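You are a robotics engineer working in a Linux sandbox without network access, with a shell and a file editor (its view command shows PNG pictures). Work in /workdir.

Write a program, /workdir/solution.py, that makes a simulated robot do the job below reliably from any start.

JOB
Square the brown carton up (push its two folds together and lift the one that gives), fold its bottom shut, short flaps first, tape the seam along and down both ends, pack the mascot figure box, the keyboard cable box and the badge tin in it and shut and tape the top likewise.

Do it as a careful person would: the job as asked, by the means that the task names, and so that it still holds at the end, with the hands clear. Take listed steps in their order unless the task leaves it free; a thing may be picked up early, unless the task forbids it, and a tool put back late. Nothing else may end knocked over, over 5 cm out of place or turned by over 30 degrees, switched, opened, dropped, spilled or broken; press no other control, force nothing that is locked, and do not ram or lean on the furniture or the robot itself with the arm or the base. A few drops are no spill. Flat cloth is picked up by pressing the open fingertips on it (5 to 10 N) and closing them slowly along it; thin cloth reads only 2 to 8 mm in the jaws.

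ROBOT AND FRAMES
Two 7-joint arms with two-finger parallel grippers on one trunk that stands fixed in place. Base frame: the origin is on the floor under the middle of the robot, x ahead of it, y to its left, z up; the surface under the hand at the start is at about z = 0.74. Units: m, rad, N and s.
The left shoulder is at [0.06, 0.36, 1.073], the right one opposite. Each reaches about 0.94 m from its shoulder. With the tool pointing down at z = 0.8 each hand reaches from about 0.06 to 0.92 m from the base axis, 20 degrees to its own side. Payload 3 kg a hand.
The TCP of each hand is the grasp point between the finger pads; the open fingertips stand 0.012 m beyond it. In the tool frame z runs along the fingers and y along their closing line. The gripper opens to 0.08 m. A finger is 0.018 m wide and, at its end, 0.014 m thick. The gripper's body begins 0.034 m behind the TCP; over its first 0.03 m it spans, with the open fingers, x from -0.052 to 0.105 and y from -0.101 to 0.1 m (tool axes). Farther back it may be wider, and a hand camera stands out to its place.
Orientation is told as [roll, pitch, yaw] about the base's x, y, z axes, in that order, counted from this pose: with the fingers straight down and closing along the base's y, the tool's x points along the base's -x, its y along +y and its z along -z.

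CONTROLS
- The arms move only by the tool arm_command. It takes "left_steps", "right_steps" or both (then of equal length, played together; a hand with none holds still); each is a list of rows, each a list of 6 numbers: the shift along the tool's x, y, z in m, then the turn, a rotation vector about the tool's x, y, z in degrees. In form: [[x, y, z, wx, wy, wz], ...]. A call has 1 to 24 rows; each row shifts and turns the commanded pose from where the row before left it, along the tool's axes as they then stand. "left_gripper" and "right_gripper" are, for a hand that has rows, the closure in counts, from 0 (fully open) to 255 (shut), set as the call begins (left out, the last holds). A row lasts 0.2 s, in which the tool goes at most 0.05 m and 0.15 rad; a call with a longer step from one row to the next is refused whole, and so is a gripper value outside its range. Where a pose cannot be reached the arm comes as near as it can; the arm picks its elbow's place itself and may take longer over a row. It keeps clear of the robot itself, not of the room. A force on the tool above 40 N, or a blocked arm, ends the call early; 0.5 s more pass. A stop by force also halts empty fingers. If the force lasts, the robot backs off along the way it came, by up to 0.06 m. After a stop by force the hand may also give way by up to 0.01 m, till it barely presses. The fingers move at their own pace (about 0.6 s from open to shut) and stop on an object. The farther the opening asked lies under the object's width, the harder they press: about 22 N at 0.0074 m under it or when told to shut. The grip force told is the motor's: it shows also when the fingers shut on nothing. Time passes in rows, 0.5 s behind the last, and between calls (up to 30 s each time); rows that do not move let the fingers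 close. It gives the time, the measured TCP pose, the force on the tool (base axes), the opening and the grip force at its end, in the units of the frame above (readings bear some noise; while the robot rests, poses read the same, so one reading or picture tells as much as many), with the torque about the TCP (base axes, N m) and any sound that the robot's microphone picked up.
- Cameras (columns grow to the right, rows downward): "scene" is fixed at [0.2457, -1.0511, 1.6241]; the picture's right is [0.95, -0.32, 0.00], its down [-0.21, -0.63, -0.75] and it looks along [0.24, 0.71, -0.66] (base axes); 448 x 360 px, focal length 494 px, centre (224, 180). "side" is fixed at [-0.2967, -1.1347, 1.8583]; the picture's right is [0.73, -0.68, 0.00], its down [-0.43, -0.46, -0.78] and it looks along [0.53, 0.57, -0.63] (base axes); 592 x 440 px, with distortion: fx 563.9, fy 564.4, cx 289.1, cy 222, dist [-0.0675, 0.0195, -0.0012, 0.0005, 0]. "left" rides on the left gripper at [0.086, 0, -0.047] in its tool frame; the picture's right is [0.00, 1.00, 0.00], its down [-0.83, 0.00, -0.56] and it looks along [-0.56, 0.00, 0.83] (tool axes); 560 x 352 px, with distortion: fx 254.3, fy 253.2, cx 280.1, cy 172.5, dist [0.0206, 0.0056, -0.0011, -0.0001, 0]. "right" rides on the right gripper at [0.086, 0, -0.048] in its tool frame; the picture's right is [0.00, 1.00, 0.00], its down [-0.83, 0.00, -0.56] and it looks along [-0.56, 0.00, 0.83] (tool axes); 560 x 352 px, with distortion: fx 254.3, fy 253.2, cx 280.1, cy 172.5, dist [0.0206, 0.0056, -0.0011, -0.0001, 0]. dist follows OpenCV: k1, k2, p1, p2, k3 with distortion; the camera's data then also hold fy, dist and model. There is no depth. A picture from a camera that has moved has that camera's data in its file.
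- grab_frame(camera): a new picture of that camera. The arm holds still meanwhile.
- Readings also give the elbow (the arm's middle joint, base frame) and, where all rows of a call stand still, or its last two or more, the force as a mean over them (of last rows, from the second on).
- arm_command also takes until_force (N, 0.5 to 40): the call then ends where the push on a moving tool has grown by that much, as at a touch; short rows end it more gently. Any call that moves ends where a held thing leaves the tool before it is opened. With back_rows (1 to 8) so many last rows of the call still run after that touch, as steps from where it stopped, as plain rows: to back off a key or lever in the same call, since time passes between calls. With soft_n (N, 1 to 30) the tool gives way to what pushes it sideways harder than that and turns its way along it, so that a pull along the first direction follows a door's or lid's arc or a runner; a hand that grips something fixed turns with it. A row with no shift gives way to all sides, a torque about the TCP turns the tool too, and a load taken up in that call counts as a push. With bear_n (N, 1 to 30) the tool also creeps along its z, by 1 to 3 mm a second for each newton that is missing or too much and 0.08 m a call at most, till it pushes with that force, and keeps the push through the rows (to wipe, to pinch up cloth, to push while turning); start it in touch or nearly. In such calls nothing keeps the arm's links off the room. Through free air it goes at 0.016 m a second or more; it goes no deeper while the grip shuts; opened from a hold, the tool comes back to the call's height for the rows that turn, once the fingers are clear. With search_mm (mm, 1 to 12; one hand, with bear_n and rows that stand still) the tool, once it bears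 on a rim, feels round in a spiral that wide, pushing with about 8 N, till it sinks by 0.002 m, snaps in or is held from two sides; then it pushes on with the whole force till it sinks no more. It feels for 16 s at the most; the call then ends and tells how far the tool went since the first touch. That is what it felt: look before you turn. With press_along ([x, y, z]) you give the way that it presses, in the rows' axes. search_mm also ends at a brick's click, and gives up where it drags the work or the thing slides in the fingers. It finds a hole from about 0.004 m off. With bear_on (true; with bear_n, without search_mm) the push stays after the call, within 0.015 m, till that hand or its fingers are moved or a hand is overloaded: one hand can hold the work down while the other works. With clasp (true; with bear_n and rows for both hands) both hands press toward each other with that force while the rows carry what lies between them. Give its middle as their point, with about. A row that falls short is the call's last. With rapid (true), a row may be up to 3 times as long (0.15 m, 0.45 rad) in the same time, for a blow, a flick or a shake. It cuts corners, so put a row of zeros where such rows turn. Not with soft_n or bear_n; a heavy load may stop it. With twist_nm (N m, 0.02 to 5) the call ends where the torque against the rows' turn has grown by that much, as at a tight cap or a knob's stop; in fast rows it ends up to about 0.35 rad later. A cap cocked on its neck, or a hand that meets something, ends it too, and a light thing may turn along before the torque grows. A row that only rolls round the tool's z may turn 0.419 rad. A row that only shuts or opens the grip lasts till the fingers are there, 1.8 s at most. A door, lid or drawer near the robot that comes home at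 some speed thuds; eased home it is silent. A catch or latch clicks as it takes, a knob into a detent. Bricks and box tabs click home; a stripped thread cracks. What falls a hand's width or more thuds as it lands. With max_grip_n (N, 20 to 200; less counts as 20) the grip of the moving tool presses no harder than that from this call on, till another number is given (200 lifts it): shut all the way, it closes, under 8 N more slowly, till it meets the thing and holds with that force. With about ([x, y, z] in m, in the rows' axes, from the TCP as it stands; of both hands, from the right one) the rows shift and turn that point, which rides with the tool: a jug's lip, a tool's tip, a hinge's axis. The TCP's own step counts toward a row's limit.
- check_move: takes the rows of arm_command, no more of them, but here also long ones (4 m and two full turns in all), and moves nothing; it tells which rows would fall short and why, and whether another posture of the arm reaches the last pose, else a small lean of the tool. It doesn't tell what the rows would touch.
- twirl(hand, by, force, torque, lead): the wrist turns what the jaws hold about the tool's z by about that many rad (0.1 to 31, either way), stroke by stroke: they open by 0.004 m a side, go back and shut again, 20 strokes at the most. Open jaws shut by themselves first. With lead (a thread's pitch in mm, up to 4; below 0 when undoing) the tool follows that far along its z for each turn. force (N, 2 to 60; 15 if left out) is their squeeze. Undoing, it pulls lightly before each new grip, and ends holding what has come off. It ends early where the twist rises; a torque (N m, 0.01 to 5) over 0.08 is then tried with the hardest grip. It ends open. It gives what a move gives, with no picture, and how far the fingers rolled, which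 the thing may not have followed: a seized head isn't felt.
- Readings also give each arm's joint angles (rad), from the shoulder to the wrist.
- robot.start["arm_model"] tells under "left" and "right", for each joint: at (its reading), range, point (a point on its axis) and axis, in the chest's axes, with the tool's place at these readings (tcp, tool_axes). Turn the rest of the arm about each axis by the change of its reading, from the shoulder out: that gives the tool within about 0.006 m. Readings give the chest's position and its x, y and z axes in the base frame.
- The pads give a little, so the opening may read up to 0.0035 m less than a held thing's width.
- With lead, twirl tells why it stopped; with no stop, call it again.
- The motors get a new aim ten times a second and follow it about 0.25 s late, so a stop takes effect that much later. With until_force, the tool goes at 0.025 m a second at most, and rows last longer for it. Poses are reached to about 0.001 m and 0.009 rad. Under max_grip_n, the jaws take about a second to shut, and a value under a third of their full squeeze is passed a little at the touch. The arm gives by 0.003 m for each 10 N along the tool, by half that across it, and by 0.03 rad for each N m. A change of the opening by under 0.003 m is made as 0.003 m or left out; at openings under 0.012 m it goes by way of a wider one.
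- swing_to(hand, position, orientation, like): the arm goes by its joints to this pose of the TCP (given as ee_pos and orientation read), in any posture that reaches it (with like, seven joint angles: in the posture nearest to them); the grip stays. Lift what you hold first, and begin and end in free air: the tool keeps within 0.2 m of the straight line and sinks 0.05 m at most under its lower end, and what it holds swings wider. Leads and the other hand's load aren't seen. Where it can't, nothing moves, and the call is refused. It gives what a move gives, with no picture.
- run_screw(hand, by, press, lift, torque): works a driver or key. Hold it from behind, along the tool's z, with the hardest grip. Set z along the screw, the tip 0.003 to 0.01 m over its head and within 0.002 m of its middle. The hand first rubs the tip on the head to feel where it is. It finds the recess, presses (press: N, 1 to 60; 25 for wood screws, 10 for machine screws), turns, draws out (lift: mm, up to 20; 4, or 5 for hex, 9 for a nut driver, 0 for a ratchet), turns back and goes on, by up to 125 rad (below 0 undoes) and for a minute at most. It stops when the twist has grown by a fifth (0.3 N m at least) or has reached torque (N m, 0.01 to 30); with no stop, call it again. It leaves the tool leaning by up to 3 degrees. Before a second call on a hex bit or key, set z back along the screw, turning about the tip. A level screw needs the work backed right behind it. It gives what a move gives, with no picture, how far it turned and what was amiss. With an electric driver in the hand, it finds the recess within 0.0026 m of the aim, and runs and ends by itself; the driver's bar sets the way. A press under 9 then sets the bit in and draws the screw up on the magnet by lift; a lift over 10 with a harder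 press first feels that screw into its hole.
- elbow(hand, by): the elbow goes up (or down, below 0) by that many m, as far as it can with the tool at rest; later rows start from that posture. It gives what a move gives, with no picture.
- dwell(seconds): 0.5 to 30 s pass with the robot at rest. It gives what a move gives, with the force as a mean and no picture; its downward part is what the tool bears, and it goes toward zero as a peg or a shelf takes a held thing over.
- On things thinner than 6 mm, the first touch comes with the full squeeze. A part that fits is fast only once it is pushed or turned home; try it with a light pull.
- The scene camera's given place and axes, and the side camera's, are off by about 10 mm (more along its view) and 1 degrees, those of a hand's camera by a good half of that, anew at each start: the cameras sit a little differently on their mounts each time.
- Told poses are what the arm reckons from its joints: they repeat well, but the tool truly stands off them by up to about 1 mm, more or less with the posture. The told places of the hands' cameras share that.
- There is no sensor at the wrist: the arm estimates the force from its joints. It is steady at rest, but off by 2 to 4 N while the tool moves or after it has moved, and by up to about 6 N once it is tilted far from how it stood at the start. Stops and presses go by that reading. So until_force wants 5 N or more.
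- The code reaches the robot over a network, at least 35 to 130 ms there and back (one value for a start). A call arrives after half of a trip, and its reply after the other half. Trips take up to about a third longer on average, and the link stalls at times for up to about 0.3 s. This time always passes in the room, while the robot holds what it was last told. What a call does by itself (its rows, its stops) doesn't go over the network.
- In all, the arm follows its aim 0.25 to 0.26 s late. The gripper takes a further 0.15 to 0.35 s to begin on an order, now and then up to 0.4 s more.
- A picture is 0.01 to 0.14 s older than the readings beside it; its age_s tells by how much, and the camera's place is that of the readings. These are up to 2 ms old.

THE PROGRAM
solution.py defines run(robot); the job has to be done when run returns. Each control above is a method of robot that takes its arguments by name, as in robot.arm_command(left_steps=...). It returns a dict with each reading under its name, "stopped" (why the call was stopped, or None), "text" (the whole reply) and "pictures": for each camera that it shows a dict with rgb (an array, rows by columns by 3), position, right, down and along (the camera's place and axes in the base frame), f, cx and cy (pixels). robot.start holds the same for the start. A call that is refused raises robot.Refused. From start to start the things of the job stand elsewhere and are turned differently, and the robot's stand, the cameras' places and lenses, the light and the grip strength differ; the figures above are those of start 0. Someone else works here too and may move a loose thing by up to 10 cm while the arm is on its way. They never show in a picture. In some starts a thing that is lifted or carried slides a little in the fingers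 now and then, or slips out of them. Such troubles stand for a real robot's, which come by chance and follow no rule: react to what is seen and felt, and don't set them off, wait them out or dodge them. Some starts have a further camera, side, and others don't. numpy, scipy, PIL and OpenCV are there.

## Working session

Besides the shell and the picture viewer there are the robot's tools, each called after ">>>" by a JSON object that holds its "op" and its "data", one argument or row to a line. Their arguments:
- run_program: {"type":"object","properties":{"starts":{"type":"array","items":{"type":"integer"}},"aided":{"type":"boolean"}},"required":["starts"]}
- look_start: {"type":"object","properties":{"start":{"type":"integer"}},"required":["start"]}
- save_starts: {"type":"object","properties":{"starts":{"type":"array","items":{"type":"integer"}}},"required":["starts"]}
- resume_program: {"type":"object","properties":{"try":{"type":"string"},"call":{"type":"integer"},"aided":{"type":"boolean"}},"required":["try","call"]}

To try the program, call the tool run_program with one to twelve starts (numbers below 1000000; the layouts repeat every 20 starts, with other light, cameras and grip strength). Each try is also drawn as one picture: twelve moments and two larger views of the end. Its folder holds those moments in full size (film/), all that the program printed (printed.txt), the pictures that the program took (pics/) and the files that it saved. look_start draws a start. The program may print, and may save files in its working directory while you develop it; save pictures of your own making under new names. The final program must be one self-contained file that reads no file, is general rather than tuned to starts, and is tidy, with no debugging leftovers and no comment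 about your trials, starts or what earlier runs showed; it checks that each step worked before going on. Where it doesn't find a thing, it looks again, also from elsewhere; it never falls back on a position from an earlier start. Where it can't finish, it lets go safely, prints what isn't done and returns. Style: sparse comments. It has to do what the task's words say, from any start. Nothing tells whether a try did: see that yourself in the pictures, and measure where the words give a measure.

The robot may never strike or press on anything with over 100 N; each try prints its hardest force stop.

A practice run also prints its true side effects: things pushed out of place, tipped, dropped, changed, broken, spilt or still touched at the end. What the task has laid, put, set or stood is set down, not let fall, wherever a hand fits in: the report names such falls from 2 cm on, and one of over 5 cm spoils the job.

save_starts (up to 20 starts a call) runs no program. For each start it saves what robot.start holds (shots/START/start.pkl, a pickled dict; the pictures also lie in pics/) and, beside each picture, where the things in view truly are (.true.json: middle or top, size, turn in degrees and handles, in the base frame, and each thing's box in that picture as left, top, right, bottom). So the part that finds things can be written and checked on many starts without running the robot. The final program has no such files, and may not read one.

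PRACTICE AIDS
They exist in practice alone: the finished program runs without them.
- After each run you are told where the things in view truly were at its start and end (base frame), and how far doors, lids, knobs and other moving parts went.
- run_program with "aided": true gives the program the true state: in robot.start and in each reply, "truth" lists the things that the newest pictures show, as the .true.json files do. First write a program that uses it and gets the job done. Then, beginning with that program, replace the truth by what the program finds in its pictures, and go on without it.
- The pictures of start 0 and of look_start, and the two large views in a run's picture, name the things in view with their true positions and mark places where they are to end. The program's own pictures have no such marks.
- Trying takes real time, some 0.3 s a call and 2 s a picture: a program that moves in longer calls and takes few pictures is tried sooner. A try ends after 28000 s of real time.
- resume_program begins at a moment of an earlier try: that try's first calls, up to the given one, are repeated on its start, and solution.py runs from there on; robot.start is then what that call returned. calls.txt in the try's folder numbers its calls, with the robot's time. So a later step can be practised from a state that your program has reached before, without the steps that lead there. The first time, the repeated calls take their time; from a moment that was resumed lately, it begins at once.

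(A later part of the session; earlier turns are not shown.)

>>> {"op": "run_program", "data": {
  "starts": [124,125,126,127,128,129,130,131,134,137,138,141]
}}

```text
start 124: the program ran to its end; ended at 1093 s after 674 calls; force stops 0; side effects: none; picture: runs/097_start124/film.png
truly, at the start (base frame, m): brown carton middle [0.409, -0.116, 0.742], turned -87.0 degrees; mascot figure box middle [0.512, 0.142, 0.767], turned -83.0 degrees; brown carton inside top [0.364, -0.118, 0.818], turned -87.0 degrees; keyboard cable box middle [0.417, 0.137, 0.762], turned -87.0 degrees; badge tin middle [0.323, 0.131, 0.761], turned -87.0 degrees; brown carton back top flap middle [0.506, -0.26, 0.751], turned to 0.0 degrees (shut 90.0, open 0.0); brown carton back wall middle [0.417, -0.265, 0.751], turned to 178.0 degrees (shut 90.0, open 0.0); prize board middle [0.417, 0.137, 0.743], turned -87.0 degrees; brown carton front top flap middle [0.497, -0.111, 0.742], turned to 0.0 degrees (shut 90.0, open 0.0); brown carton right wall middle [0.419, -0.296, 0.744], turned to 2.0 degrees (shut 90.0, open 0.0); brown carton left top flap middle [0.492, -0.081, 0.748], turned to 0.0 degrees (shut 90.0, open 0.0); purple lead middle [0.555, 0.345, 0.743]; brown carton left wall middle [0.407, -0.086, 0.748], turned to 2.0 degrees (shut 90.0, open 0.0); brown carton back bottom flap middle [0.329, -0.27, 0.751], turned to 0.0 degrees (shut 90.0, open 0.0); blue lead middle [0.634, 0.345, 0.743]; carton leaflet middle [0.754, -0.21, 0.873], turned -92.0 degrees
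truly, at the end (base frame, m): brown carton middle [0.517, -0.055, 0.792], turned -57.0 degrees; mascot figure box middle [0.455, -0.068, 0.767], turned -147.0 degrees; brown carton inside top [0.453, -0.096, 0.748], turned -57.0 degrees; keyboard cable box middle [0.49, -0.113, 0.763], turned -148.0 degrees; badge tin middle [0.491, -0.076, 0.8], turned 170.0 degrees; red tape gun middle [0.43, -0.447, 0.769], turned 7.0 degrees; prize board middle [0.417, 0.137, 0.743], turned -87.0 degrees; purple lead middle [0.555, 0.345, 0.743]; brown carton left top flap middle [0.415, -0.039, 0.839], turned to 90.0 degrees (shut 90.0, open 0.0); purple t-shirt middle [0.663, -0.662, 0.784], its own corners (two of the hem, then the upper outer ends) [[0.655, -0.568, 0.743], [0.681, -0.672, 0.742], [0.534, -0.581, 0.752], [0.722, -0.593, 0.741]], the middle of its top edge [0.631, -0.772, 0.745], 12% lying open; brown carton left wall middle [0.394, -0.007, 0.792], turned to 89.8 degrees (shut 90.0, open 0.0); brown carton front top flap middle [0.485, -0.075, 0.843], turned to 90.3 degrees (shut 90.0, open 0.0); blue lead middle [0.634, 0.345, 0.743]; purple plug middle [0.534, 0.484, 0.745], turned 0.0 degrees; brown carton back top flap middle [0.42, -0.118, 0.843], turned to 90.3 degrees (shut 90.0, open 0.0); purple plug middle [0.576, 0.484, 0.745], turned 0.0 degrees
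truly, parts that move: brown carton back top flap turns from 90 (shut) to 0 (open) degrees: 0 at the start, -0.3 to 90.3 on the way, 90.3 at the end; brown carton back wall turns from 90 (shut) to 0 (open) degrees: 178 at the start, 45 to 178 on the way, 90.2 at the end; brown carton front top flap turns from 90 (shut) to 0 (open) degrees: 0 at the start, -2.1 to 90.3 on the way, 90.3 at the end; brown carton right wall turns from 90 (shut) to 0 (open) degrees: 2 at the start, 2 to 135 on the way, 89.8 at the end; brown carton left top flap turns from 90 (shut) to 0 (open) degrees: 0 at the start, -6 to 123.3 on the way, 90 at the end; brown carton left wall turns from 90 (shut) to 0 (open) degrees: 2 at the start, 2 to 135 on the way, 89.8 at the end; brown carton back bottom flap turns from 90 (shut) to 0 (open) degrees: 0 at the start, 0 to 90.3 on the way, 90 at the end; brown carton right bottom flap turns from 90 (shut) to 0 (open) degrees: -0 at the start, -0 to 123.7 on the way, 89.7 at the end
Done

start 125: the program ran to its end; ended at 1030 s after 616 calls; force stops 0; side effects: none; picture: runs/097_start125/film.png
truly, at the start (base frame, m): brown carton middle [0.443, -0.136, 0.742], turned -101.0 degrees; mascot figure box middle [0.405, 0.078, 0.767], turned -158.0 degrees; brown carton inside top [0.399, -0.127, 0.818], turned -101.0 degrees; keyboard cable box middle [0.376, 0.168, 0.762], turned -162.0 degrees; badge tin middle [0.347, 0.259, 0.761], turned -162.0 degrees; brown carton back wall middle [0.414, -0.283, 0.751], turned to 178.0 degrees (shut 90.0, open 0.0); brown carton back top flap middle [0.502, -0.3, 0.751], turned to 0.0 degrees (shut 90.0, open 0.0); brown carton front top flap middle [0.53, -0.153,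 0.742], turned to 0.0 degrees (shut 90.0, open 0.0); brown carton left wall middle [0.448, -0.106, 0.748], turned to 2.0 degrees (shut 90.0, open 0.0); brown carton left top flap middle [0.532, -0.122, 0.748], turned to 0.0 degrees (shut 90.0, open 0.0); brown carton right wall middle [0.409, -0.313, 0.744], turned to 2.0 degrees (shut 90.0, open 0.0); prize board middle [0.376, 0.168, 0.743], turned -162.0 degrees; brown carton back bottom flap middle [0.327, -0.266, 0.751], turned to 0.0 degrees (shut 90.0, open 0.0); brown carton front bottom flap middle [0.355, -0.119, 0.742], turned to 0.0 degrees (shut 90.0, open 0.0); brown carton left bottom flap middle [0.365, -0.09, 0.748], turned to 0.0 degrees (shut 90.0, open 0.0); purple lead middle [0.555, 0.345, 0.743]
truly, at the end (base frame, m): brown carton middle [0.528, -0.084, 0.792], turned -57.0 degrees; mascot figure box middle [0.464, -0.099, 0.767], turned -147.0 degrees; brown carton inside top [0.463, -0.126, 0.748], turned -57.0 degrees; keyboard cable box middle [0.498, -0.143, 0.763], turned -148.0 degrees; badge tin middle [0.497, -0.109, 0.801], turned 101.0 degrees; red tape gun middle [0.474, -0.483, 0.769], turned 5.0 degrees; prize board middle [0.377, 0.171, 0.743], turned -162.0 degrees; purple lead middle [0.555, 0.345, 0.743]; purple t-shirt middle [0.663, -0.661, 0.784], its own corners (two of the hem, then the upper outer ends) [[0.655, -0.568, 0.743], [0.681, -0.672, 0.742], [0.534, -0.581, 0.752], [0.722, -0.593, 0.741]], the middle of its top edge [0.631, -0.772, 0.745], 12% lying open; brown carton left top flap middle [0.426, -0.069, 0.839], turned to 90.0 degrees (shut 90.0, open 0.0); brown carton left wall middle [0.405, -0.037, 0.792], turned to 89.9 degrees (shut 90.0, open 0.0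); blue lead middle [0.634, 0.345, 0.743]; brown carton right top flap middle [0.501, -0.184, 0.839], turned to 90.0 degrees (shut 90.0, open 0.0); brown carton right wall middle [0.521, -0.216, 0.792], turned to 89.9 degrees (shut 90.0, open 0.0); purple plug middle [0.534, 0.485, 0.745], turned 0.0 degrees; brown carton front top flap middle [0.496, -0.105, 0.843], turned to 90.3 degrees (shut 90.0, open 0.0)
truly, parts that move: brown carton back wall turns from 90 (shut) to 0 (open) degrees: 178 at the start, 45 to 178 on the way, 90.1 at the end; brown carton back top flap turns from 90 (shut) to 0 (open) degrees: 0 at the start, -1.1 to 90.3 on the way, 90.3 at the end; brown carton front top flap turns from 90 (shut) to 0 (open) degrees: 0 at the start, -0.2 to 90.3 on the way, 90.3 at the end; brown carton left wall turns from 90 (shut) to 0 (open) degrees: 2 at the start, 2 to 135 on the way, 89.9 at the end; brown carton left top flap turns from 90 (shut) to 0 (open) degrees: 0 at the start, -3.8 to 123.4 on the way, 90 at the end; brown carton right wall turns from 90 (shut) to 0 (open) degrees: 2 at the start, 2 to 135 on the way, 89.9 at the end; brown carton back bottom flap turns from 90 (shut) to 0 (open) degrees: 0 at the start, 0 to 90.3 on the way, 90 at the end; brown carton front bottom flap turns from 90 (shut) to 0 (open) degrees: 0 at the start, -2.3 to 90.3 on the way, 90 at the end
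Done

start 126: the program ran to its end; ended at 1167 s after 671 calls; force stops 0; side effects: none; picture: runs/097_start126/film.png
truly, at the start (base frame, m): brown carton middle [0.564, -0.187, 0.742], turned -114.0 degrees; mascot figure box middle [0.735, 0.061, 0.767], turned -90.0 degrees; brown carton inside top [0.523, -0.169, 0.818], turned -114.0 degrees; keyboard cable box middle [0.64, 0.068, 0.762], turned -94.0 degrees; badge tin middle [0.545, 0.075, 0.761], turned -94.0 degrees; purple lead middle [0.705, 0.295, 0.743]; prize board middle [0.64, 0.068, 0.743], turned -94.0 degrees; blue lead middle [0.784, 0.295, 0.743]; brown carton back wall middle [0.502, -0.324, 0.751], turned to 178.0 degrees (shut 90.0, open 0.0); brown carton right wall middle [0.489, -0.351, 0.744], turned to 2.0 degrees (shut 90.0, open 0.0); brown carton back bottom flap middle [0.421, -0.287, 0.751], turned to 0.0 degrees (shut 90.0, open 0.0); brown carton right bottom flap middle [0.412, -0.316, 0.744], turned to -0.0 degrees (shut 90.0, open 0.0); brown carton back top flap middle [0.583, -0.36, 0.751], turned to 0.0 degrees (shut 90.0, open 0.0); brown carton right top flap middle [0.567, -0.386, 0.744], turned to -0.0 degrees (shut 90.0, open 0.0); field recorder middle [0.93, 0.185, 0.77], turned -90.0 degrees; purple plug middle [0.684, 0.434, 0.745], turned 0.0 degrees
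truly, at the end (base frame, m): brown carton middle [0.273, -0.3, 0.052], turned 148.0 degrees; mascot figure box middle [0.492, -0.206, 0.761], turned -11.0 degrees; brown carton inside top [0.313, -0.235, 0.008], turned 148.0 degrees; keyboard cable box middle [0.64, 0.068, 0.762], turned -94.0 degrees; badge tin middle [0.545, 0.075, 0.761], turned -94.0 degrees; prize board middle [0.64, 0.068, 0.743], turned -94.0 degrees; red tape gun middle [0.608, -0.523, 0.769], turned 9.0 degrees
truly, parts that move: brown carton back wall turns from 90 (shut) to 0 (open) degrees: 178 at the start, 45 to 178 on the way, 90.1 at the end; brown carton right wall turns from 90 (shut) to 0 (open) degrees: 2 at the start, 2 to 135 on the way, 89.9 at the end; brown carton back bottom flap turns from 90 (shut) to 0 (open) degrees: 0 at the start, 0 to 90.3 on the way, 90.1 at the end; brown carton right bottom flap turns from 90 (shut) to 0 (open) degrees: -0 at the start, -0 to 122.7 on the way, 89.9 at the end; brown carton back top flap turns from 90 (shut) to 0 (open) degrees: 0 at the start, -0.6 to 1.5 on the way, 1.5 at the end; brown carton right top flap turns from 90 (shut) to 0 (open) degrees: -0 at the start, -0 to -0 on the way, -0 at the end; brown carton front bottom flap turns from 90 (shut) to 0 (open) degrees: 0 at the start, -2.1 to 90.3 on the way, 90.2 at the end; brown carton front top flap turns from 90 (shut) to 0 (open) degrees: 0 at the start, -2.1 to 1.7 on the way, 0 at the end
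An attempt to pack the mascot figure box failed: the carton is not seen
An attempt to pack the mascot figure box failed: the carton is not seen
An attempt to pack the mascot figure box failed: the carton is not seen
An attempt to pack the mascot figure box failed: the carton is not seen
An attempt to pack the mascot figure box failed: the carton is not seen
Not done: pack the mascot figure box; pack the keyboard cable box; pack the badge tin; fold the top shut; tape the top; take the hands away

start 127: the program ran to its end; ended at 1509 s after 946 calls; force stops 0; side effects: prize board was pushed out of place; picture: runs/097_start127/film.png
truly, at the start (base frame, m): brown carton middle [0.511, -0.201, 0.742], turned -78.0 degrees; mascot figure box middle [0.583, 0.029, 0.767], turned -90.0 degrees; brown carton inside top [0.467, -0.21, 0.818], turned -78.0 degrees; keyboard cable box middle [0.488, 0.036, 0.762], turned -94.0 degrees; badge tin middle [0.394, 0.043, 0.761], turned -94.0 degrees; brown carton back bottom flap middle [0.456, -0.366, 0.751], turned to 0.0 degrees (shut 90.0, open 0.0); brown carton right bottom flap middle [0.467, -0.395, 0.744], turned to -0.0 degrees (shut 90.0, open 0.0); brown carton back wall middle [0.543, -0.347, 0.751], turned to 178.0 degrees (shut 90.0, open 0.0); brown carton right wall middle [0.55, -0.377, 0.744], turned to 2.0 degrees (shut 90.0, open 0.0); red tape gun middle [0.525, -0.541, 0.769], turned 18.0 degrees; brown carton back top flap middle [0.63, -0.328, 0.751], turned to 0.0 degrees (shut 90.0, open 0.0); brown carton right top flap middle [0.633, -0.358, 0.744], turned to -0.0 degrees (shut 90.0, open 0.0); brown carton front bottom flap middle [0.424, -0.22, 0.742], turned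 to 0.1 degrees (shut 90.0, open 0.0); prize board middle [0.488, 0.036, 0.743], turned -94.0 degrees; purple lead middle [0.605, 0.245, 0.743]; brown carton left bottom flap middle [0.421, -0.19, 0.748], turned to 0.0 degrees (shut 90.0, open 0.0)
truly, at the end (base frame, m): brown carton middle [0.436, -0.254, 0.792], turned 123.0 degrees; mascot figure box middle [0.502, -0.185, 0.767], turned -147.0 degrees; brown carton inside top [0.5, -0.212, 0.748], turned 123.0 degrees; keyboard cable box middle [0.537, -0.229, 0.763], turned -151.0 degrees; badge tin middle [0.548, -0.206, 0.798], turned 149.0 degrees; red tape gun middle [0.526, -0.538, 0.769], turned 18.0 degrees; brown carton left top flap middle [0.537, -0.27, 0.839], turned to 90.0 degrees (shut 90.0, open 0.0); brown carton front top flap middle [0.468, -0.233, 0.843], turned to 90.3 degrees (shut 90.0, open 0.0); prize board middle [0.476, 0.103, 0.743], turned -107.0 degrees; brown carton left wall middle [0.558, -0.302, 0.792], turned to 89.9 degrees (shut 90.0, open 0.0); purple lead middle [0.606, 0.247, 0.743]; purple plug middle [0.584, 0.388, 0.745], turned 0.0 degrees; brown carton back top flap middle [0.533, -0.191, 0.843], turned to 90.3 degrees (shut 90.0, open 0.0); purple plug middle [0.626, 0.385, 0.745], turned 0.0 degrees; brown carton left bottom flap middle [0.537, -0.27, 0.745], turned to 89.7 degrees (shut 90.0, open 0.0); blue lead middle [0.684, 0.245, 0.743]
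truly, parts that move: brown carton back bottom flap turns from 90 (shut) to 0 (open) degrees: 0 at the start, 0 to 90.3 on the way, 90 at the end; brown carton right bottom flap turns from 90 (shut) to 0 (open) degrees: -0 at the start, -0 to 124.9 on the way, 89.7 at the end; brown carton back wall turns from 90 (shut) to 0 (open) degrees: 178 at the start, 45 to 178 on the way, 90.1 at the end; brown carton right wall turns from 90 (shut) to 0 (open) degrees: 2 at the start, 2 to 135 on the way, 89.9 at the end; brown carton back top flap turns from 90 (shut) to 0 (open) degrees: 0 at the start, -2 to 90.3 on the way, 90.3 at the end; brown carton right top flap turns from 90 (shut) to 0 (open) degrees: -0 at the start, -5 to 121.7 on the way, 90 at the end; brown carton front bottom flap turns from 90 (shut) to 0 (open) degrees: 0.1 at the start, -2.1 to 90.3 on the way, 90 at the end; brown carton left bottom flap turns from 90 (shut) to 0 (open) degrees: 0 at the start, 0 to 117.3 on the way, 89.7 at the end
An attempt to tape the bottom failed: the carton does not turn
Done

start 128: the program ran to its end; ended at 966 s after 585 calls; force stops 0; side effects: none; picture: runs/097_start128/film.png
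truly, at the start (base frame, m): brown carton middle [0.41, -0.119, 0.742], turned -76.0 degrees; mascot figure box middle [0.667, 0.139, 0.767], turned -80.0 degrees; brown carton inside top [0.367, -0.13, 0.818], turned -76.0 degrees; keyboard cable box middle [0.573, 0.13, 0.762], turned -84.0 degrees; badge tin middle [0.478, 0.12, 0.761], turned -84.0 degrees; brown carton back top flap middle [0.533, -0.243, 0.751], turned to 0.0 degrees (shut 90.0, open 0.0); brown carton back wall middle [0.447, -0.264, 0.751], turned to 178.0 degrees (shut 90.0, open 0.0); brown carton right wall middle [0.454, -0.294, 0.744], turned to 2.0 degrees (shut 90.0, open 0.0); brown carton back bottom flap middle [0.361, -0.286, 0.751], turned to 0.0 degrees (shut 90.0, open 0.0); brown carton right bottom flap middle [0.372, -0.314, 0.744], turned to -0.0 degrees (shut 90.0, open 0.0); prize board middle [0.573, 0.13, 0.743], turned -84.0 degrees; brown carton front top flap middle [0.496, -0.097, 0.742], turned to 0.0 degrees (shut 90.0, open 0.0); brown carton left top flap middle [0.485, -0.069, 0.748], turned to 0.0 degrees (shut 90.0, open 0.0); brown carton left wall middle [0.403, -0.09, 0.748], turned to 2.0 degrees (shut 90.0, open 0.0); red tape gun middle [0.513, -0.494, 0.769], turned 0.0 degrees; brown carton front bottom flap middle [0.324, -0.141, 0.742], turned to 0.0 degrees (shut 90.0, open 0.0)
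truly, at the end (base frame, m): brown carton middle [0.553, -0.103, 0.792], turned -57.0 degrees; brown carton inside top [0.489, -0.145, 0.748], turned -57.0 degrees; keyboard cable box middle [0.525, -0.162, 0.763], turned -148.0 degrees; badge tin middle [0.532, -0.137, 0.798], turned -172.0 degrees; red tape gun middle [0.514, -0.495, 0.769], turned -1.0 degrees; prize board middle [0.573, 0.13, 0.743], turned -84.0 degrees; purple lead middle [0.605, 0.345, 0.743]; brown carton right top flap middle [0.526, -0.203, 0.839], turned to 90.0 degrees (shut 90.0, open 0.0); brown carton right wall middle [0.547, -0.235, 0.792], turned to 89.9 degrees (shut 90.0, open 0.0); purple t-shirt middle [0.713, -0.661, 0.784], its own corners (two of the hem, then the upper outer ends) [[0.705, -0.568, 0.743], [0.731, -0.672, 0.742], [0.584, -0.581, 0.752], [0.772, -0.593, 0.741]], the middle of its top edge [0.681, -0.772, 0.745], 12% lying open; brown carton left top flap middle [0.451, -0.088, 0.839], turned to 90.0 degrees (shut 90.0, open 0.0); brown carton left wall middle [0.43, -0.056, 0.792], turned to 89.9 degrees (shut 90.0, open 0.0); brown carton back top flap middle [0.457, -0.167, 0.843], turned to 90.3 degrees (shut 90.0, open 0.0); blue lead middle [0.684, 0.345, 0.743]; brown carton back wall middle [0.425, -0.188, 0.792], turned to 90.1 degrees (shut 90.0, open 0.0); purple plug middle [0.584, 0.485, 0.745], turned 0.0 degrees
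truly, parts that move: brown carton back top flap turns from 90 (shut) to 0 (open) degrees: 0 at the start, -0.7 to 90.3 on the way, 90.3 at the end; brown carton back wall turns from 90 (shut) to 0 (open) degrees: 178 at the start, 45 to 178 on the way, 90.1 at the end; brown carton right wall turns from 90 (shut) to 0 (open) degrees: 2 at the start, 2 to 135 on the way, 89.9 at the end; brown carton back bottom flap turns from 90 (shut) to 0 (open) degrees: 0 at the start, 0 to 90.3 on the way, 90 at the end; brown carton right bottom flap turns from 90 (shut) to 0 (open) degrees: -0 at the start, -0 to 127.1 on the way, 89.7 at the end; brown carton front top flap turns from 90 (shut) to 0 (open) degrees: 0 at the start, -0.1 to 90.3 on the way, 90.3 at the end; brown carton left top flap turns from 90 (shut) to 0 (open) degrees: 0 at the start, -4.2 to 116.8 on the way, 90 at the end; brown carton left wall turns from 90 (shut) to 0 (open) degrees: 2 at the start, 2 to 135 on the way, 89.9 at the end
Done

start 129: the program ran to its end; ended at 1139 s after 665 calls; force stops 0; side effects: none; picture: runs/097_start129/film.png
truly, at the start (base frame, m): brown carton middle [0.448, -0.184, 0.742], turned -105.0 degrees; mascot figure box middle [0.589, 0.063, 0.767], turned -87.0 degrees; brown carton inside top [0.405, -0.173, 0.818], turned -105.0 degrees; keyboard cable box middle [0.494, 0.065, 0.762], turned -91.0 degrees; badge tin middle [0.399, 0.067, 0.761], turned -91.0 degrees; brown carton back top flap middle [0.497, -0.351, 0.751], turned to 0.0 degrees (shut 90.0, open 0.0); brown carton right top flap middle [0.485, -0.379, 0.744], turned to -0.0 degrees (shut 90.0, open 0.0); red tape gun middle [0.526, -0.525, 0.769], turned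 4.0 degrees; brown carton front top flap middle [0.534, -0.206, 0.742], turned to 0.0 degrees (shut 90.0, open 0.0); purple lead middle [0.605, 0.295, 0.743]; brown carton back wall middle [0.411, -0.329, 0.751], turned to 178.0 degrees (shut 90.0, open 0.0); blue lead middle [0.684, 0.295, 0.743]; brown carton left top flap middle [0.538, -0.176, 0.748], turned to 0.0 degrees (shut 90.0, open 0.0); field recorder middle [0.83, 0.185, 0.77], turned -90.0 degrees; brown carton right wall middle [0.403, -0.358, 0.744], turned to 2.0 degrees (shut 90.0, open 0.0); prize board middle [0.494, 0.065, 0.743], turned -91.0 degrees
truly, at the end (base frame, m): brown carton middle [0.554, -0.134, 0.792], turned -57.0 degrees; mascot figure box middle [0.489, -0.147, 0.767], turned -147.0 degrees; brown carton inside top [0.49, -0.176, 0.748], turned -57.0 degrees; keyboard cable box middle [0.525, -0.192, 0.763], turned -148.0 degrees; badge tin middle [0.534, -0.169, 0.798], turned 169.0 degrees; red tape gun middle [0.526, -0.526, 0.769], turned 4.0 degrees; brown carton right top flap middle [0.527, -0.234, 0.839], turned to 90.0 degrees (shut 90.0, open 0.0); purple lead middle [0.605, 0.295, 0.743]; prize board middle [0.494, 0.065, 0.743], turned -91.0 degrees; brown carton right wall middle [0.548, -0.266, 0.792], turned to 89.8 degrees (shut 90.0, open 0.0); brown carton back top flap middle [0.457, -0.197, 0.843], turned to 90.3 degrees (shut 90.0, open 0.0); purple plug middle [0.584, 0.435, 0.745], turned 0.0 degrees; brown carton back wall middle [0.425, -0.218, 0.792], turned to 90.2 degrees (shut 90.0, open 0.0); blue lead middle [0.684, 0.295, 0.743]; purple t-shirt middle [0.713, -0.711, 0.784], its own corners (two of the hem, then the upper outer ends) [[0.705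, -0.618, 0.743], [0.731, -0.722, 0.742], [0.584, -0.631, 0.752], [0.772, -0.643, 0.741]], the middle of its top edge [0.681, -0.822, 0.745], 12% lying open; purple plug middle [0.626, 0.435, 0.745], turned 0.0 degrees
truly, parts that move: brown carton back top flap turns from 90 (shut) to 0 (open) degrees: 0 at the start, -0.1 to 90.3 on the way, 90.3 at the end; brown carton right top flap turns from 90 (shut) to 0 (open) degrees: -0 at the start, -0.9 to 111.7 on the way, 90 at the end; brown carton front top flap turns from 90 (shut) to 0 (open) degrees: 0 at the start, -2 to 90.3 on the way, 90.3 at the end; brown carton back wall turns from 90 (shut) to 0 (open) degrees: 178 at the start, 45 to 178 on the way, 90.2 at the end; brown carton left top flap turns from 90 (shut) to 0 (open) degrees: 0 at the start, -4.6 to 127.8 on the way, 90 at the end; brown carton right wall turns from 90 (shut) to 0 (open) degrees: 2 at the start, 2 to 135 on the way, 89.8 at the end; brown carton back bottom flap turns from 90 (shut) to 0 (open) degrees: 0 at the start, 0 to 90.3 on the way, 90 at the end; brown carton right bottom flap turns from 90 (shut) to 0 (open) degrees: -0 at the start, -0 to 126.6 on the way, 89.7 at the end
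Done

start 130: the program ran to its end; ended at 1004 s after 601 calls; force stops 0; side effects: none; picture: runs/097_start130/film.png
truly, at the start (base frame, m): brown carton middle [0.499, -0.027, 0.742], turned -104.0 degrees; mascot figure box middle [0.472, 0.374, 0.767], turned 16.0 degrees; brown carton inside top [0.456, -0.016, 0.818], turned -104.0 degrees; keyboard cable box middle [0.493, 0.281, 0.762], turned 12.0 degrees; badge tin middle [0.513, 0.188, 0.761], turned 12.0 degrees; brown carton back top flap middle [0.549, -0.194, 0.751], turned to 0.0 degrees (shut 90.0, open 0.0); prize board middle [0.493, 0.281, 0.743], turned 12.0 degrees; brown carton right top flap middle [0.538, -0.222, 0.744], turned to -0.0 degrees (shut 90.0, open 0.0); brown carton back wall middle [0.463, -0.173, 0.751], turned to 178.0 degrees (shut 90.0, open 0.0); brown carton right wall middle [0.456, -0.202, 0.744], turned to 2.0 degrees (shut 90.0, open 0.0); brown carton front top flap middle [0.585, -0.048, 0.742], turned to 0.0 degrees (shut 90.0, open 0.0); brown carton left top flap middle [0.589, -0.018, 0.748], turned to 0.0 degrees (shut 90.0, open 0.0); brown carton left wall middle [0.506, 0.002, 0.748], turned to 2.0 degrees (shut 90.0, open 0.0); brown carton back bottom flap middle [0.377, -0.151, 0.751], turned to 0.0 degrees (shut 90.0, open 0.0); red tape gun middle [0.56, -0.375, 0.769], turned 10.0 degrees; brown carton right bottom flap middle [0.373, -0.182, 0.744], turned to -0.0 degrees (shut 90.0, open 0.0)
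truly, at the end (base frame, m): brown carton middle [0.542, 0.003, 0.792], turned -57.0 degrees; mascot figure box middle [0.477, -0.008, 0.768], turned 33.0 degrees; brown carton inside top [0.478, -0.038, 0.748], turned -57.0 degrees; keyboard cable box middle [0.514, -0.054, 0.763], turned 29.0 degrees; badge tin middle [0.518, -0.031, 0.798], turned -86.0 degrees; brown carton left top flap middle [0.441, 0.019, 0.839], turned to 90.0 degrees (shut 90.0, open 0.0); prize board middle [0.493, 0.281, 0.743], turned 12.0 degrees; brown carton left wall middle [0.42, 0.051, 0.792], turned to 89.9 degrees (shut 90.0, open 0.0); brown carton front top flap middle [0.51, -0.017, 0.843], turned to 90.3 degrees (shut 90.0, open 0.0); red tape gun middle [0.562, -0.376, 0.769], turned 10.0 degrees; brown carton back top flap middle [0.446, -0.06, 0.843], turned to 90.3 degrees (shut 90.0, open 0.0); brown carton left bottom flap middle [0.441, 0.019, 0.745], turned to 89.7 degrees (shut 90.0, open 0.0); purple t-shirt middle [0.763, -0.562, 0.784], its own corners (two of the hem, then the upper outer ends) [[0.755, -0.468, 0.743], [0.781, -0.572, 0.742], [0.634, -0.481, 0.752], [0.822, -0.493, 0.741]], the middle of its top edge [0.731, -0.672, 0.745], 12% lying open; brown carton right top flap middle [0.515, -0.096, 0.839], turned to 90.0 degrees (shut 90.0, open 0.0); brown carton back wall middle [0.414, -0.08, 0.792], turned to 90.1 degrees (shut 90.0, open 0.0); brown carton front bottom flap middle [0.51, -0.017, 0.742], turned to 90.0 degrees (shut 90.0, open 0.0)
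truly, parts that move: brown carton back top flap turns from 90 (shut) to 0 (open) degrees: 0 at the start, -1.1 to 90.3 on the way, 90.3 at the end; brown carton right top flap turns from 90 (shut) to 0 (open) degrees: -0 at the start, -0.6 to 112.4 on the way, 90 at the end; brown carton back wall turns from 90 (shut) to 0 (open) degrees: 178 at the start, 45 to 178 on the way, 90.1 at the end; brown carton right wall turns from 90 (shut) to 0 (open) degrees: 2 at the start, 2 to 135 on the way, 89.9 at the end; brown carton front top flap turns from 90 (shut) to 0 (open) degrees: 0 at the start, 0 to 90.3 on the way, 90.3 at the end; brown carton left top flap turns from 90 (shut) to 0 (open) degrees: 0 at the start, -3.7 to 119.2 on the way, 90 at the end; brown carton left wall turns from 90 (shut) to 0 (open) degrees: 2 at the start, 2 to 135 on the way, 89.9 at the end; brown carton back bottom flap turns from 90 (shut) to 0 (open) degrees: 0 at the start, -0.5 to 90.3 on the way, 90 at the end
Done

start 131: the program ran to its end; ended at 1310 s after 786 calls; force stops 0; side effects: none; picture: runs/097_start131/film.png
truly, at the start (base frame, m): brown carton middle [0.544, -0.069, 0.742], turned -32.0 degrees; mascot figure box middle [0.696, 0.164, 0.767], turned -92.0 degrees; brown carton inside top [0.52, -0.107, 0.818], turned -32.0 degrees; keyboard cable box middle [0.602, 0.173, 0.762], turned -96.0 degrees; badge tin middle [0.507, 0.182, 0.761], turned -96.0 degrees; prize board middle [0.602, 0.173, 0.743], turned -96.0 degrees; brown carton back bottom flap middle [0.623, -0.225, 0.751], turned to 0.0 degrees (shut 90.0, open 0.0); brown carton right bottom flap middle [0.651, -0.237, 0.744], turned to -0.0 degrees (shut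 90.0, open 0.0); brown carton left top flap middle [0.564, 0.018, 0.748], turned to 0.0 degrees (shut 90.0, open 0.0); brown carton front bottom flap middle [0.497, -0.145, 0.742], turned to 0.0 degrees (shut 90.0, open 0.0); brown carton left bottom flap middle [0.473, -0.125, 0.748], turned to 0.0 degrees (shut 90.0, open 0.0); red tape gun middle [0.566, -0.414, 0.769], turned 11.0 degrees; brown carton back wall middle [0.671, -0.149, 0.751], turned to 178.0 degrees (shut 90.0, open 0.0); brown carton front top flap middle [0.591, 0.006, 0.742], turned to 0.0 degrees (shut 90.0, open 0.0); brown carton left wall middle [0.519, -0.053, 0.748], turned to 2.0 degrees (shut 90.0, open 0.0); brown carton back top flap middle [0.718, -0.074, 0.751], turned to 0.0 degrees (shut 90.0, open 0.0)
truly, at the end (base frame, m): brown carton middle [0.46, -0.13, 0.792], turned 123.0 degrees; mascot figure box middle [0.524, -0.056, 0.768], turned -147.0 degrees; brown carton inside top [0.525, -0.088, 0.748], turned 123.0 degrees; keyboard cable box middle [0.558, -0.101, 0.763], turned -149.0 degrees; badge tin middle [0.567, -0.08, 0.798], turned 168.0 degrees; red tape gun middle [0.57, -0.413, 0.769], turned 12.0 degrees; brown carton right top flap middle [0.488, -0.03, 0.839], turned to 90.0 degrees (shut 90.0, open 0.0); brown carton right wall middle [0.467, 0.002, 0.792], turned to 89.9 degrees (shut 90.0, open 0.0); prize board middle [0.602, 0.173, 0.743], turned -96.0 degrees; brown carton back top flap middle [0.557, -0.067, 0.843], turned to 90.3 degrees (shut 90.0, open 0.0); brown carton front top flap middle [0.492, -0.109, 0.843], turned to 90.3 degrees (shut 90.0, open 0.0); brown carton back wall middle [0.589, -0.046, 0.792], turned to 90.1 degrees (shut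 90.0, open 0.0)
truly, parts that move: brown carton back bottom flap turns from 90 (shut) to 0 (open) degrees: 0 at the start, 0 to 90.3 on the way, 90 at the end; brown carton right bottom flap turns from 90 (shut) to 0 (open) degrees: -0 at the start, -0.1 to 126.4 on the way, 89.7 at the end; brown carton left top flap turns from 90 (shut) to 0 (open) degrees: 0 at the start, -1.5 to 112.2 on the way, 90 at the end; brown carton front bottom flap turns from 90 (shut) to 0 (open) degrees: 0 at the start, -2 to 90.3 on the way, 90 at the end; brown carton left bottom flap turns from 90 (shut) to 0 (open) degrees: 0 at the start, 0 to 115.8 on the way, 89.7 at the end; brown carton back wall turns from 90 (shut) to 0 (open) degrees: 178 at the start, 45 to 178 on the way, 90.1 at the end; brown carton front top flap turns from 90 (shut) to 0 (open) degrees: 0 at the start, -0.9 to 90.3 on the way, 90.3 at the end; brown carton left wall turns from 90 (shut) to 0 (open) degrees: 2 at the start, 2 to 135 on the way, 89.9 at the end
An attempt to tape the bottom failed: stopped in row 5 (right hand): the held thing left the tool; the commanded pose is now the measured one
Done

start 134: the program ran to its end; ended at 1014 s after 613 calls; force stops 0; side effects: none; picture: runs/097_start134/film.png
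truly, at the start (base frame, m): brown carton middle [0.549, -0.143, 0.742], turned -102.0 degrees; mascot figure box middle [0.664, 0.101, 0.767], turned -98.0 degrees; brown carton inside top [0.506, -0.134, 0.818], turned -102.0 degrees; keyboard cable box middle [0.571, 0.12, 0.762], turned -102.0 degrees; badge tin middle [0.478, 0.139, 0.761], turned -102.0 degrees; brown carton back top flap middle [0.606, -0.308, 0.751], turned to 0.0 degrees (shut 90.0, open 0.0); brown carton right top flap middle [0.596, -0.337, 0.744], turned to -0.0 degrees (shut 90.0, open 0.0); brown carton back wall middle [0.519, -0.29, 0.751], turned to 178.0 degrees (shut 90.0, open 0.0); brown carton front top flap middle [0.636, -0.161, 0.742], turned to 0.0 degrees (shut 90.0, open 0.0); brown carton left top flap middle [0.639, -0.131, 0.748], turned to 0.0 degrees (shut 90.0, open 0.0); brown carton right wall middle [0.512, -0.32, 0.744], turned to 2.0 degrees (shut 90.0, open 0.0); brown carton left wall middle [0.556, -0.114, 0.748], turned to 2.0 degrees (shut 90.0, open 0.0); red tape gun middle [0.616, -0.475, 0.769], turned 7.0 degrees; brown carton back bottom flap middle [0.432, -0.272, 0.751], turned to 0.0 degrees (shut 90.0, open 0.0); brown carton right bottom flap middle [0.429, -0.302, 0.744], turned to -0.0 degrees (shut 90.0, open 0.0); brown carton front bottom flap middle [0.463, -0.125, 0.742], turned to 0.0 degrees (shut 90.0, open 0.0)
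truly, at the end (base frame, m): brown carton middle [0.602, -0.085, 0.792], turned -57.0 degrees; mascot figure box middle [0.538, -0.099, 0.767], turned -147.0 degrees; brown carton inside top [0.538, -0.127, 0.748], turned -57.0 degrees; keyboard cable box middle [0.572, -0.142, 0.763], turned -147.0 degrees; badge tin middle [0.58, -0.12, 0.798], turned 162.0 degrees; red tape gun middle [0.616, -0.476, 0.769], turned 7.0 degrees; prize board middle [0.571, 0.12, 0.743], turned -102.0 degrees; brown carton left top flap middle [0.5, -0.069, 0.839], turned to 90.0 degrees (shut 90.0, open 0.0); brown carton left wall middle [0.479, -0.038, 0.792], turned to 89.9 degrees (shut 90.0, open 0.0); brown carton right top flap middle [0.575, -0.184, 0.839], turned to 90.0 degrees (shut 90.0, open 0.0); brown carton right wall middle [0.596, -0.217, 0.792], turned to 89.9 degrees (shut 90.0, open 0.0); brown carton back top flap middle [0.505, -0.148, 0.843], turned to 90.3 degrees (shut 90.0, open 0.0)
truly, parts that move: brown carton back top flap turns from 90 (shut) to 0 (open) degrees: 0 at the start, -0.4 to 90.3 on the way, 90.3 at the end; brown carton right top flap turns from 90 (shut) to 0 (open) degrees: -0 at the start, -0.4 to 112 on the way, 90 at the end; brown carton back wall turns from 90 (shut) to 0 (open) degrees: 178 at the start, 45 to 178 on the way, 90.1 at the end; brown carton front top flap turns from 90 (shut) to 0 (open) degrees: 0 at the start, -2.2 to 90.3 on the way, 90.3 at the end; brown carton left top flap turns from 90 (shut) to 0 (open) degrees: 0 at the start, -4.3 to 120 on the way, 90 at the end; brown carton right wall turns from 90 (shut) to 0 (open) degrees: 2 at the start, 2 to 135 on the way, 89.9 at the end; brown carton left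 wall turns from 90 (shut) to 0 (open) degrees: 2 at the start, 2 to 135 on the way, 89.9 at the end; brown carton back bottom flap turns from 90 (shut) to 0 (open) degrees: 0 at the start, 0 to 90.3 on the way, 90 at the end
Done

start 137: the program ran to its end; ended at 1117 s after 646 calls; force stops 0; side effects: none; picture: runs/097_start137/film.png
truly, at the start (base frame, m): brown carton middle [0.491, -0.141, 0.742], turned -92.0 degrees; mascot figure box middle [0.542, 0.049, 0.767], turned -176.0 degrees; brown carton inside top [0.446, -0.139, 0.818], turned -92.0 degrees; keyboard cable box middle [0.541, 0.144, 0.762], turned -179.0 degrees; badge tin middle [0.54, 0.239, 0.761], turned -179.0 degrees; brown carton back wall middle [0.486, -0.29, 0.751], turned to 178.0 degrees (shut 90.0, open 0.0); brown carton left wall middle [0.492, -0.111, 0.748], turned to 2.0 degrees (shut 90.0, open 0.0); brown carton back bottom flap middle [0.398, -0.288, 0.751], turned to 0.0 degrees (shut 90.0, open 0.0); brown carton back top flap middle [0.575, -0.293, 0.751], turned to 0.0 degrees (shut 90.0, open 0.0); brown carton front bottom flap middle [0.402, -0.138, 0.742], turned to 0.0 degrees (shut 90.0, open 0.0); brown carton front top flap middle [0.58, -0.143, 0.742], turned to 0.0 degrees (shut 90.0, open 0.0); brown carton left bottom flap middle [0.407, -0.108, 0.748], turned to 0.0 degrees (shut 90.0, open 0.0); brown carton left top flap middle [0.576, -0.113, 0.748], turned to 0.0 degrees (shut 90.0, open 0.0); prize board middle [0.541, 0.144, 0.743], turned -179.0 degrees; purple lead middle [0.655, 0.345, 0.743]; red tape gun middle [0.555, -0.496, 0.769], turned 1.0 degrees
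truly, at the end (base frame, m): brown carton middle [0.553, -0.128, 0.792], turned -57.0 degrees; mascot figure box middle [0.491, -0.142, 0.767], turned -147.0 degrees; brown carton inside top [0.489, -0.169, 0.748], turned -57.0 degrees; keyboard cable box middle [0.525, -0.187, 0.763], turned -149.0 degrees; badge tin middle [0.524, -0.152, 0.801], turned 81.0 degrees; red tape gun middle [0.555, -0.496, 0.769], turned 1.0 degrees; prize board middle [0.541, 0.144, 0.743], turned -179.0 degrees; brown carton right top flap middle [0.526, -0.227, 0.839], turned to 90.0 degrees (shut 90.0, open 0.0); brown carton right wall middle [0.547, -0.259, 0.792], turned to 89.8 degrees (shut 90.0, open 0.0); brown carton back top flap middle [0.456, -0.191, 0.843], turned to 90.3 degrees (shut 90.0, open 0.0); purple lead middle [0.655, 0.345, 0.743]; brown carton back wall middle [0.424, -0.211, 0.792], turned to 90.2 degrees (shut 90.0, open 0.0); brown carton left top flap middle [0.451, -0.112, 0.839], turned to 90.0 degrees (shut 90.0, open 0.0); brown carton left wall middle [0.43, -0.08, 0.792], turned to 89.8 degrees (shut 90.0, open 0.0); brown carton front top flap middle [0.521, -0.148, 0.843], turned to 90.3 degrees (shut 90.0, open 0.0); purple t-shirt middle [0.763, -0.661, 0.784], its own corners (two of the hem, then the upper outer ends) [[0.755, -0.568, 0.743], [0.781, -0.672, 0.742], [0.634, -0.581, 0.752], [0.822, -0.593, 0.741]], the middle of its top edge [0.731, -0.772, 0.745], 12% lying open
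truly, parts that move: brown carton back wall turns from 90 (shut) to 0 (open) degrees: 178 at the start, 45 to 178 on the way, 90.2 at the end; brown carton left wall turns from 90 (shut) to 0 (open) degrees: 2 at the start, 2 to 135 on the way, 89.8 at the end; brown carton back bottom flap turns from 90 (shut) to 0 (open) degrees: 0 at the start, 0 to 90.3 on the way, 90 at the end; brown carton back top flap turns from 90 (shut) to 0 (open) degrees: 0 at the start, -0.8 to 90.3 on the way, 90.3 at the end; brown carton front bottom flap turns from 90 (shut) to 0 (open) degrees: 0 at the start, -2.1 to 90.3 on the way, 90 at the end; brown carton front top flap turns from 90 (shut) to 0 (open) degrees: 0 at the start, -2 to 90.3 on the way, 90.3 at the end; brown carton left bottom flap turns from 90 (shut) to 0 (open) degrees: 0 at the start, 0 to 120.3 on the way, 89.7 at the end; brown carton left top flap turns from 90 (shut) to 0 (open) degrees: 0 at the start, -4.3 to 125.3 on the way, 90 at the end
Done

start 138: the program ran to its end; ended at 1016 s after 614 calls; force stops 0; side effects: none; picture: runs/097_start138/film.png
truly, at the start (base frame, m): brown carton middle [0.466, -0.07, 0.742], turned -83.0 degrees; mascot figure box middle [0.487, 0.127, 0.767], turned -170.0 degrees; brown carton inside top [0.421, -0.076, 0.818], turned -83.0 degrees; keyboard cable box middle [0.478, 0.221, 0.762], turned -174.0 degrees; badge tin middle [0.468, 0.315, 0.761], turned -174.0 degrees; brown carton back wall middle [0.484, -0.219, 0.751], turned to 178.0 degrees (shut 90.0, open 0.0); brown carton back top flap middle [0.572, -0.208, 0.751], turned to 0.0 degrees (shut 90.0, open 0.0); brown carton right wall middle [0.488, -0.249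, 0.744], turned to 2.0 degrees (shut 90.0, open 0.0); brown carton back bottom flap middle [0.396, -0.23, 0.751], turned to 0.0 degrees (shut 90.0, open 0.0); brown carton front top flap middle [0.554, -0.059, 0.742], turned to 0.0 degrees (shut 90.0, open 0.0); brown carton left wall middle [0.462, -0.04, 0.748], turned to 2.0 degrees (shut 90.0, open 0.0); brown carton left top flap middle [0.546, -0.03, 0.748], turned to 0.0 degrees (shut 90.0, open 0.0); brown carton front bottom flap middle [0.377, -0.081, 0.742], turned to 0.0 degrees (shut 90.0, open 0.0); brown carton left bottom flap middle [0.378, -0.051, 0.748], turned to 0.0 degrees (shut 90.0, open 0.0); red tape gun middle [0.529, -0.403, 0.769], turned 8.0 degrees; prize board middle [0.478, 0.221, 0.743], turned -174.0 degrees
truly, at the end (base frame, m): brown carton middle [0.555, -0.044, 0.792], turned -57.0 degrees; mascot figure box middle [0.493, -0.058, 0.767], turned -147.0 degrees; brown carton inside top [0.49, -0.086, 0.748], turned -57.0 degrees; keyboard cable box middle [0.526, -0.103, 0.763], turned -147.0 degrees; badge tin middle [0.526, -0.068, 0.801], turned 89.0 degrees; prize board middle [0.478, 0.221, 0.743], turned -174.0 degrees; red tape gun middle [0.529, -0.399, 0.769], turned 8.0 degrees; brown carton left top flap middle [0.453, -0.029, 0.839], turned to 90.0 degrees (shut 90.0, open 0.0); brown carton left wall middle [0.432, 0.003, 0.792], turned to 89.9 degrees (shut 90.0, open 0.0); brown carton front top flap middle [0.523, -0.065, 0.843], turned to 90.3 degrees (shut 90.0, open 0.0); brown carton back top flap middle [0.458, -0.107, 0.843], turned to 90.3 degrees (shut 90.0, open 0.0); purple t-shirt middle [0.763, -0.611, 0.784], its own corners (two of the hem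, then the upper outer ends) [[0.755, -0.518, 0.743], [0.781, -0.622, 0.742], [0.634, -0.531, 0.752], [0.822, -0.543, 0.741]], the middle of its top edge [0.731, -0.722, 0.745], 12% lying open; purple lead middle [0.655, 0.395, 0.743]; brown carton left bottom flap middle [0.453, -0.029, 0.745], turned to 89.7 degrees (shut 90.0, open 0.0)
truly, parts that move: brown carton back wall turns from 90 (shut) to 0 (open) degrees: 178 at the start, 45 to 178 on the way, 90.1 at the end; brown carton back top flap turns from 90 (shut) to 0 (open) degrees: 0 at the start, -0.7 to 90.3 on the way, 90.3 at the end; brown carton right wall turns from 90 (shut) to 0 (open) degrees: 2 at the start, 2 to 135 on the way, 89.9 at the end; brown carton back bottom flap turns from 90 (shut) to 0 (open) degrees: 0 at the start, 0 to 90.3 on the way, 90 at the end; brown carton front top flap turns from 90 (shut) to 0 (open) degrees: 0 at the start, -2.2 to 90.3 on the way, 90.3 at the end; brown carton left wall turns from 90 (shut) to 0 (open) degrees: 2 at the start, 2 to 135 on the way, 89.9 at the end; brown carton left top flap turns from 90 (shut) to 0 (open) degrees: 0 at the start, -4.3 to 123 on the way, 90 at the end; brown carton front bottom flap turns from 90 (shut) to 0 (open) degrees: 0 at the start, -2.2 to 90.3 on the way, 90 at the end
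Done

start 141: the program ran to its end; ended at 1015 s after 600 calls; force stops 0; side effects: none; picture: runs/097_start141/film.png
truly, at the start (base frame, m): brown carton middle [0.544, -0.041, 0.742], turned -106.0 degrees; mascot figure box middle [0.609, 0.194, 0.767], turned 95.0 degrees; brown carton inside top [0.501, -0.029, 0.818], turned -106.0 degrees; keyboard cable box middle [0.704, 0.196, 0.762], turned 91.0 degrees; badge tin middle [0.799, 0.199, 0.761], turned 91.0 degrees; brown carton back top flap middle [0.588, -0.209, 0.751], turned to 0.0 degrees (shut 90.0, open 0.0); brown carton front top flap middle [0.629, -0.065, 0.742], turned to 0.0 degrees (shut 90.0, open 0.0); brown carton left top flap middle [0.634, -0.035, 0.748], turned to 0.0 degrees (shut 90.0, open 0.0); brown carton right top flap middle [0.576, -0.237, 0.744], turned to -0.0 degrees (shut 90.0, open 0.0); brown carton back wall middle [0.503, -0.185, 0.751], turned to 178.0 degrees (shut 90.0, open 0.0); brown carton left wall middle [0.552, -0.012, 0.748], turned to 2.0 degrees (shut 90.0, open 0.0); brown carton right wall middle [0.494, -0.214, 0.744], turned to 2.0 degrees (shut 90.0, open 0.0); purple lead middle [0.705, 0.395, 0.743]; prize board middle [0.704, 0.196, 0.743], turned 91.0 degrees; carton leaflet middle [0.936, -0.147, 0.873], turned -80.0 degrees; red tape gun middle [0.617, -0.411, 0.769], turned 13.0 degrees
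truly, at the end (base frame, m): brown carton middle [0.603, -0.034, 0.792], turned -57.0 degrees; mascot figure box middle [0.539, -0.048, 0.767], turned 33.0 degrees; brown carton inside top [0.538, -0.076, 0.748], turned -57.0 degrees; keyboard cable box middle [0.575, -0.094, 0.763], turned 29.0 degrees; badge tin middle [0.583, -0.068, 0.798], turned 107.0 degrees; brown carton left top flap middle [0.501, -0.019, 0.839], turned to 90.0 degrees (shut 90.0, open 0.0); brown carton left wall middle [0.48, 0.013, 0.792], turned to 89.9 degrees (shut 90.0, open 0.0); red tape gun middle [0.617, -0.412, 0.769], turned 13.0 degrees; brown carton front top flap middle [0.571, -0.055, 0.843], turned to 90.3 degrees (shut 90.0, open 0.0); brown carton back top flap middle [0.506, -0.097, 0.843], turned to 90.3 degrees (shut 90.0, open 0.0); brown carton left bottom flap middle [0.501, -0.019, 0.745], turned to 89.7 degrees (shut 90.0, open 0.0); prize board middle [0.704, 0.196, 0.743], turned 91.0 degrees
truly, parts that move: brown carton back top flap turns from 90 (shut) to 0 (open) degrees: 0 at the start, -0.6 to 90.3 on the way, 90.3 at the end; brown carton front top flap turns from 90 (shut) to 0 (open) degrees: 0 at the start, -2.1 to 90.3 on the way, 90.3 at the end; brown carton left top flap turns from 90 (shut) to 0 (open) degrees: 0 at the start, -3.6 to 120.9 on the way, 90 at the end; brown carton right top flap turns from 90 (shut) to 0 (open) degrees: -0 at the start, -0.7 to 111.9 on the way, 90 at the end; brown carton back wall turns from 90 (shut) to 0 (open) degrees: 178 at the start, 45 to 178 on the way, 90.1 at the end; brown carton left wall turns from 90 (shut) to 0 (open) degrees: 2 at the start, 2 to 135 on the way, 89.9 at the end; brown carton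 right wall turns from 90 (shut) to 0 (open) degrees: 2 at the start, 2 to 135 on the way, 89.9 at the end; brown carton left bottom flap turns from 90 (shut) to 0 (open) degrees: 0 at the start, 0 to 121.3 on the way, 89.7 at the end
Done
```

```bash
cd /workdir; cmp solution.py exp/final_v3.py; ls runs/097_start126 runs/097_start126/film; cat tools/grabs.py; cat tools/w.sh
```

```text
runs/097_start126:
calls.txt
film
film.png
pics
printed.txt
solution.py

runs/097_start126/film:
00_0s.png
01_48s.png
02_88s.png
03_124s.png
04_174s.png
05_244s.png
06_393s.png
07_542s.png
08_716s.png
09_872s.png
10_1024s.png
11_1167s.png
import sys,glob,re
from PIL import Image,ImageDraw
r=glob.glob('runs/'+sys.argv[1]+'*')[0]; a,b=int(sys.argv[2]),int(sys.argv[3])
calls=[l.split() for l in open(r+'/calls.txt') if re.match(r'\d+ [\d.]+ s',l)]
g=[c for c in calls if c[-1]=='grab_frame']
P=sorted(glob.glob(r+'/pics/*.png'),key=lambda f:int(re.findall(r'(\d+)_\w+\.png',f)[0])); P=P[len(P)-len(g):]
sel=[(c,f) for c,f in zip(g,P) if a<=int(c[0])<=b]
W,H=350,220; S=Image.new('RGB',(4*W,(len(sel)+3)//4*H))
for i,(c,f) in enumerate(sel):
    im=Image.open(f).convert('RGB').resize((W,H),Image.LANCZOS); ImageDraw.Draw(im).text((3,3),f'call {c[0]} t{c[1]} {f.split("/")[-1]}',fill='yellow'); S.paste(im,(i%4*W,i//4*H))
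S.save('v/a.png')
#!/bin/bash
# w.sh run from to: notes between two calls, with right joints
awk -v a=$2 -v b=$3 '$1>=a && $1<=b && $2!="share" && $2!="ring"' runs/$1*/notes.txt | sed -e 's/ | t=[0-9]* F\[[^]]*\]/ F/' -e 's/ C\[\([^]]*\)\] \([-0-9.]*\).* q\[[^]]*\]/ C\2 q/' -e 's/  */ /g' -e 's/\[ /[/g' -e 's/\. / /g' -e 's/\.\]/]/g' -e 's/rip[rip, ]*rip/R/' -e 's/; the commanded[^[]*//' -e 's/hand out of reach, approached as far as the arm can//' | cut -c1-${4:-150}
```

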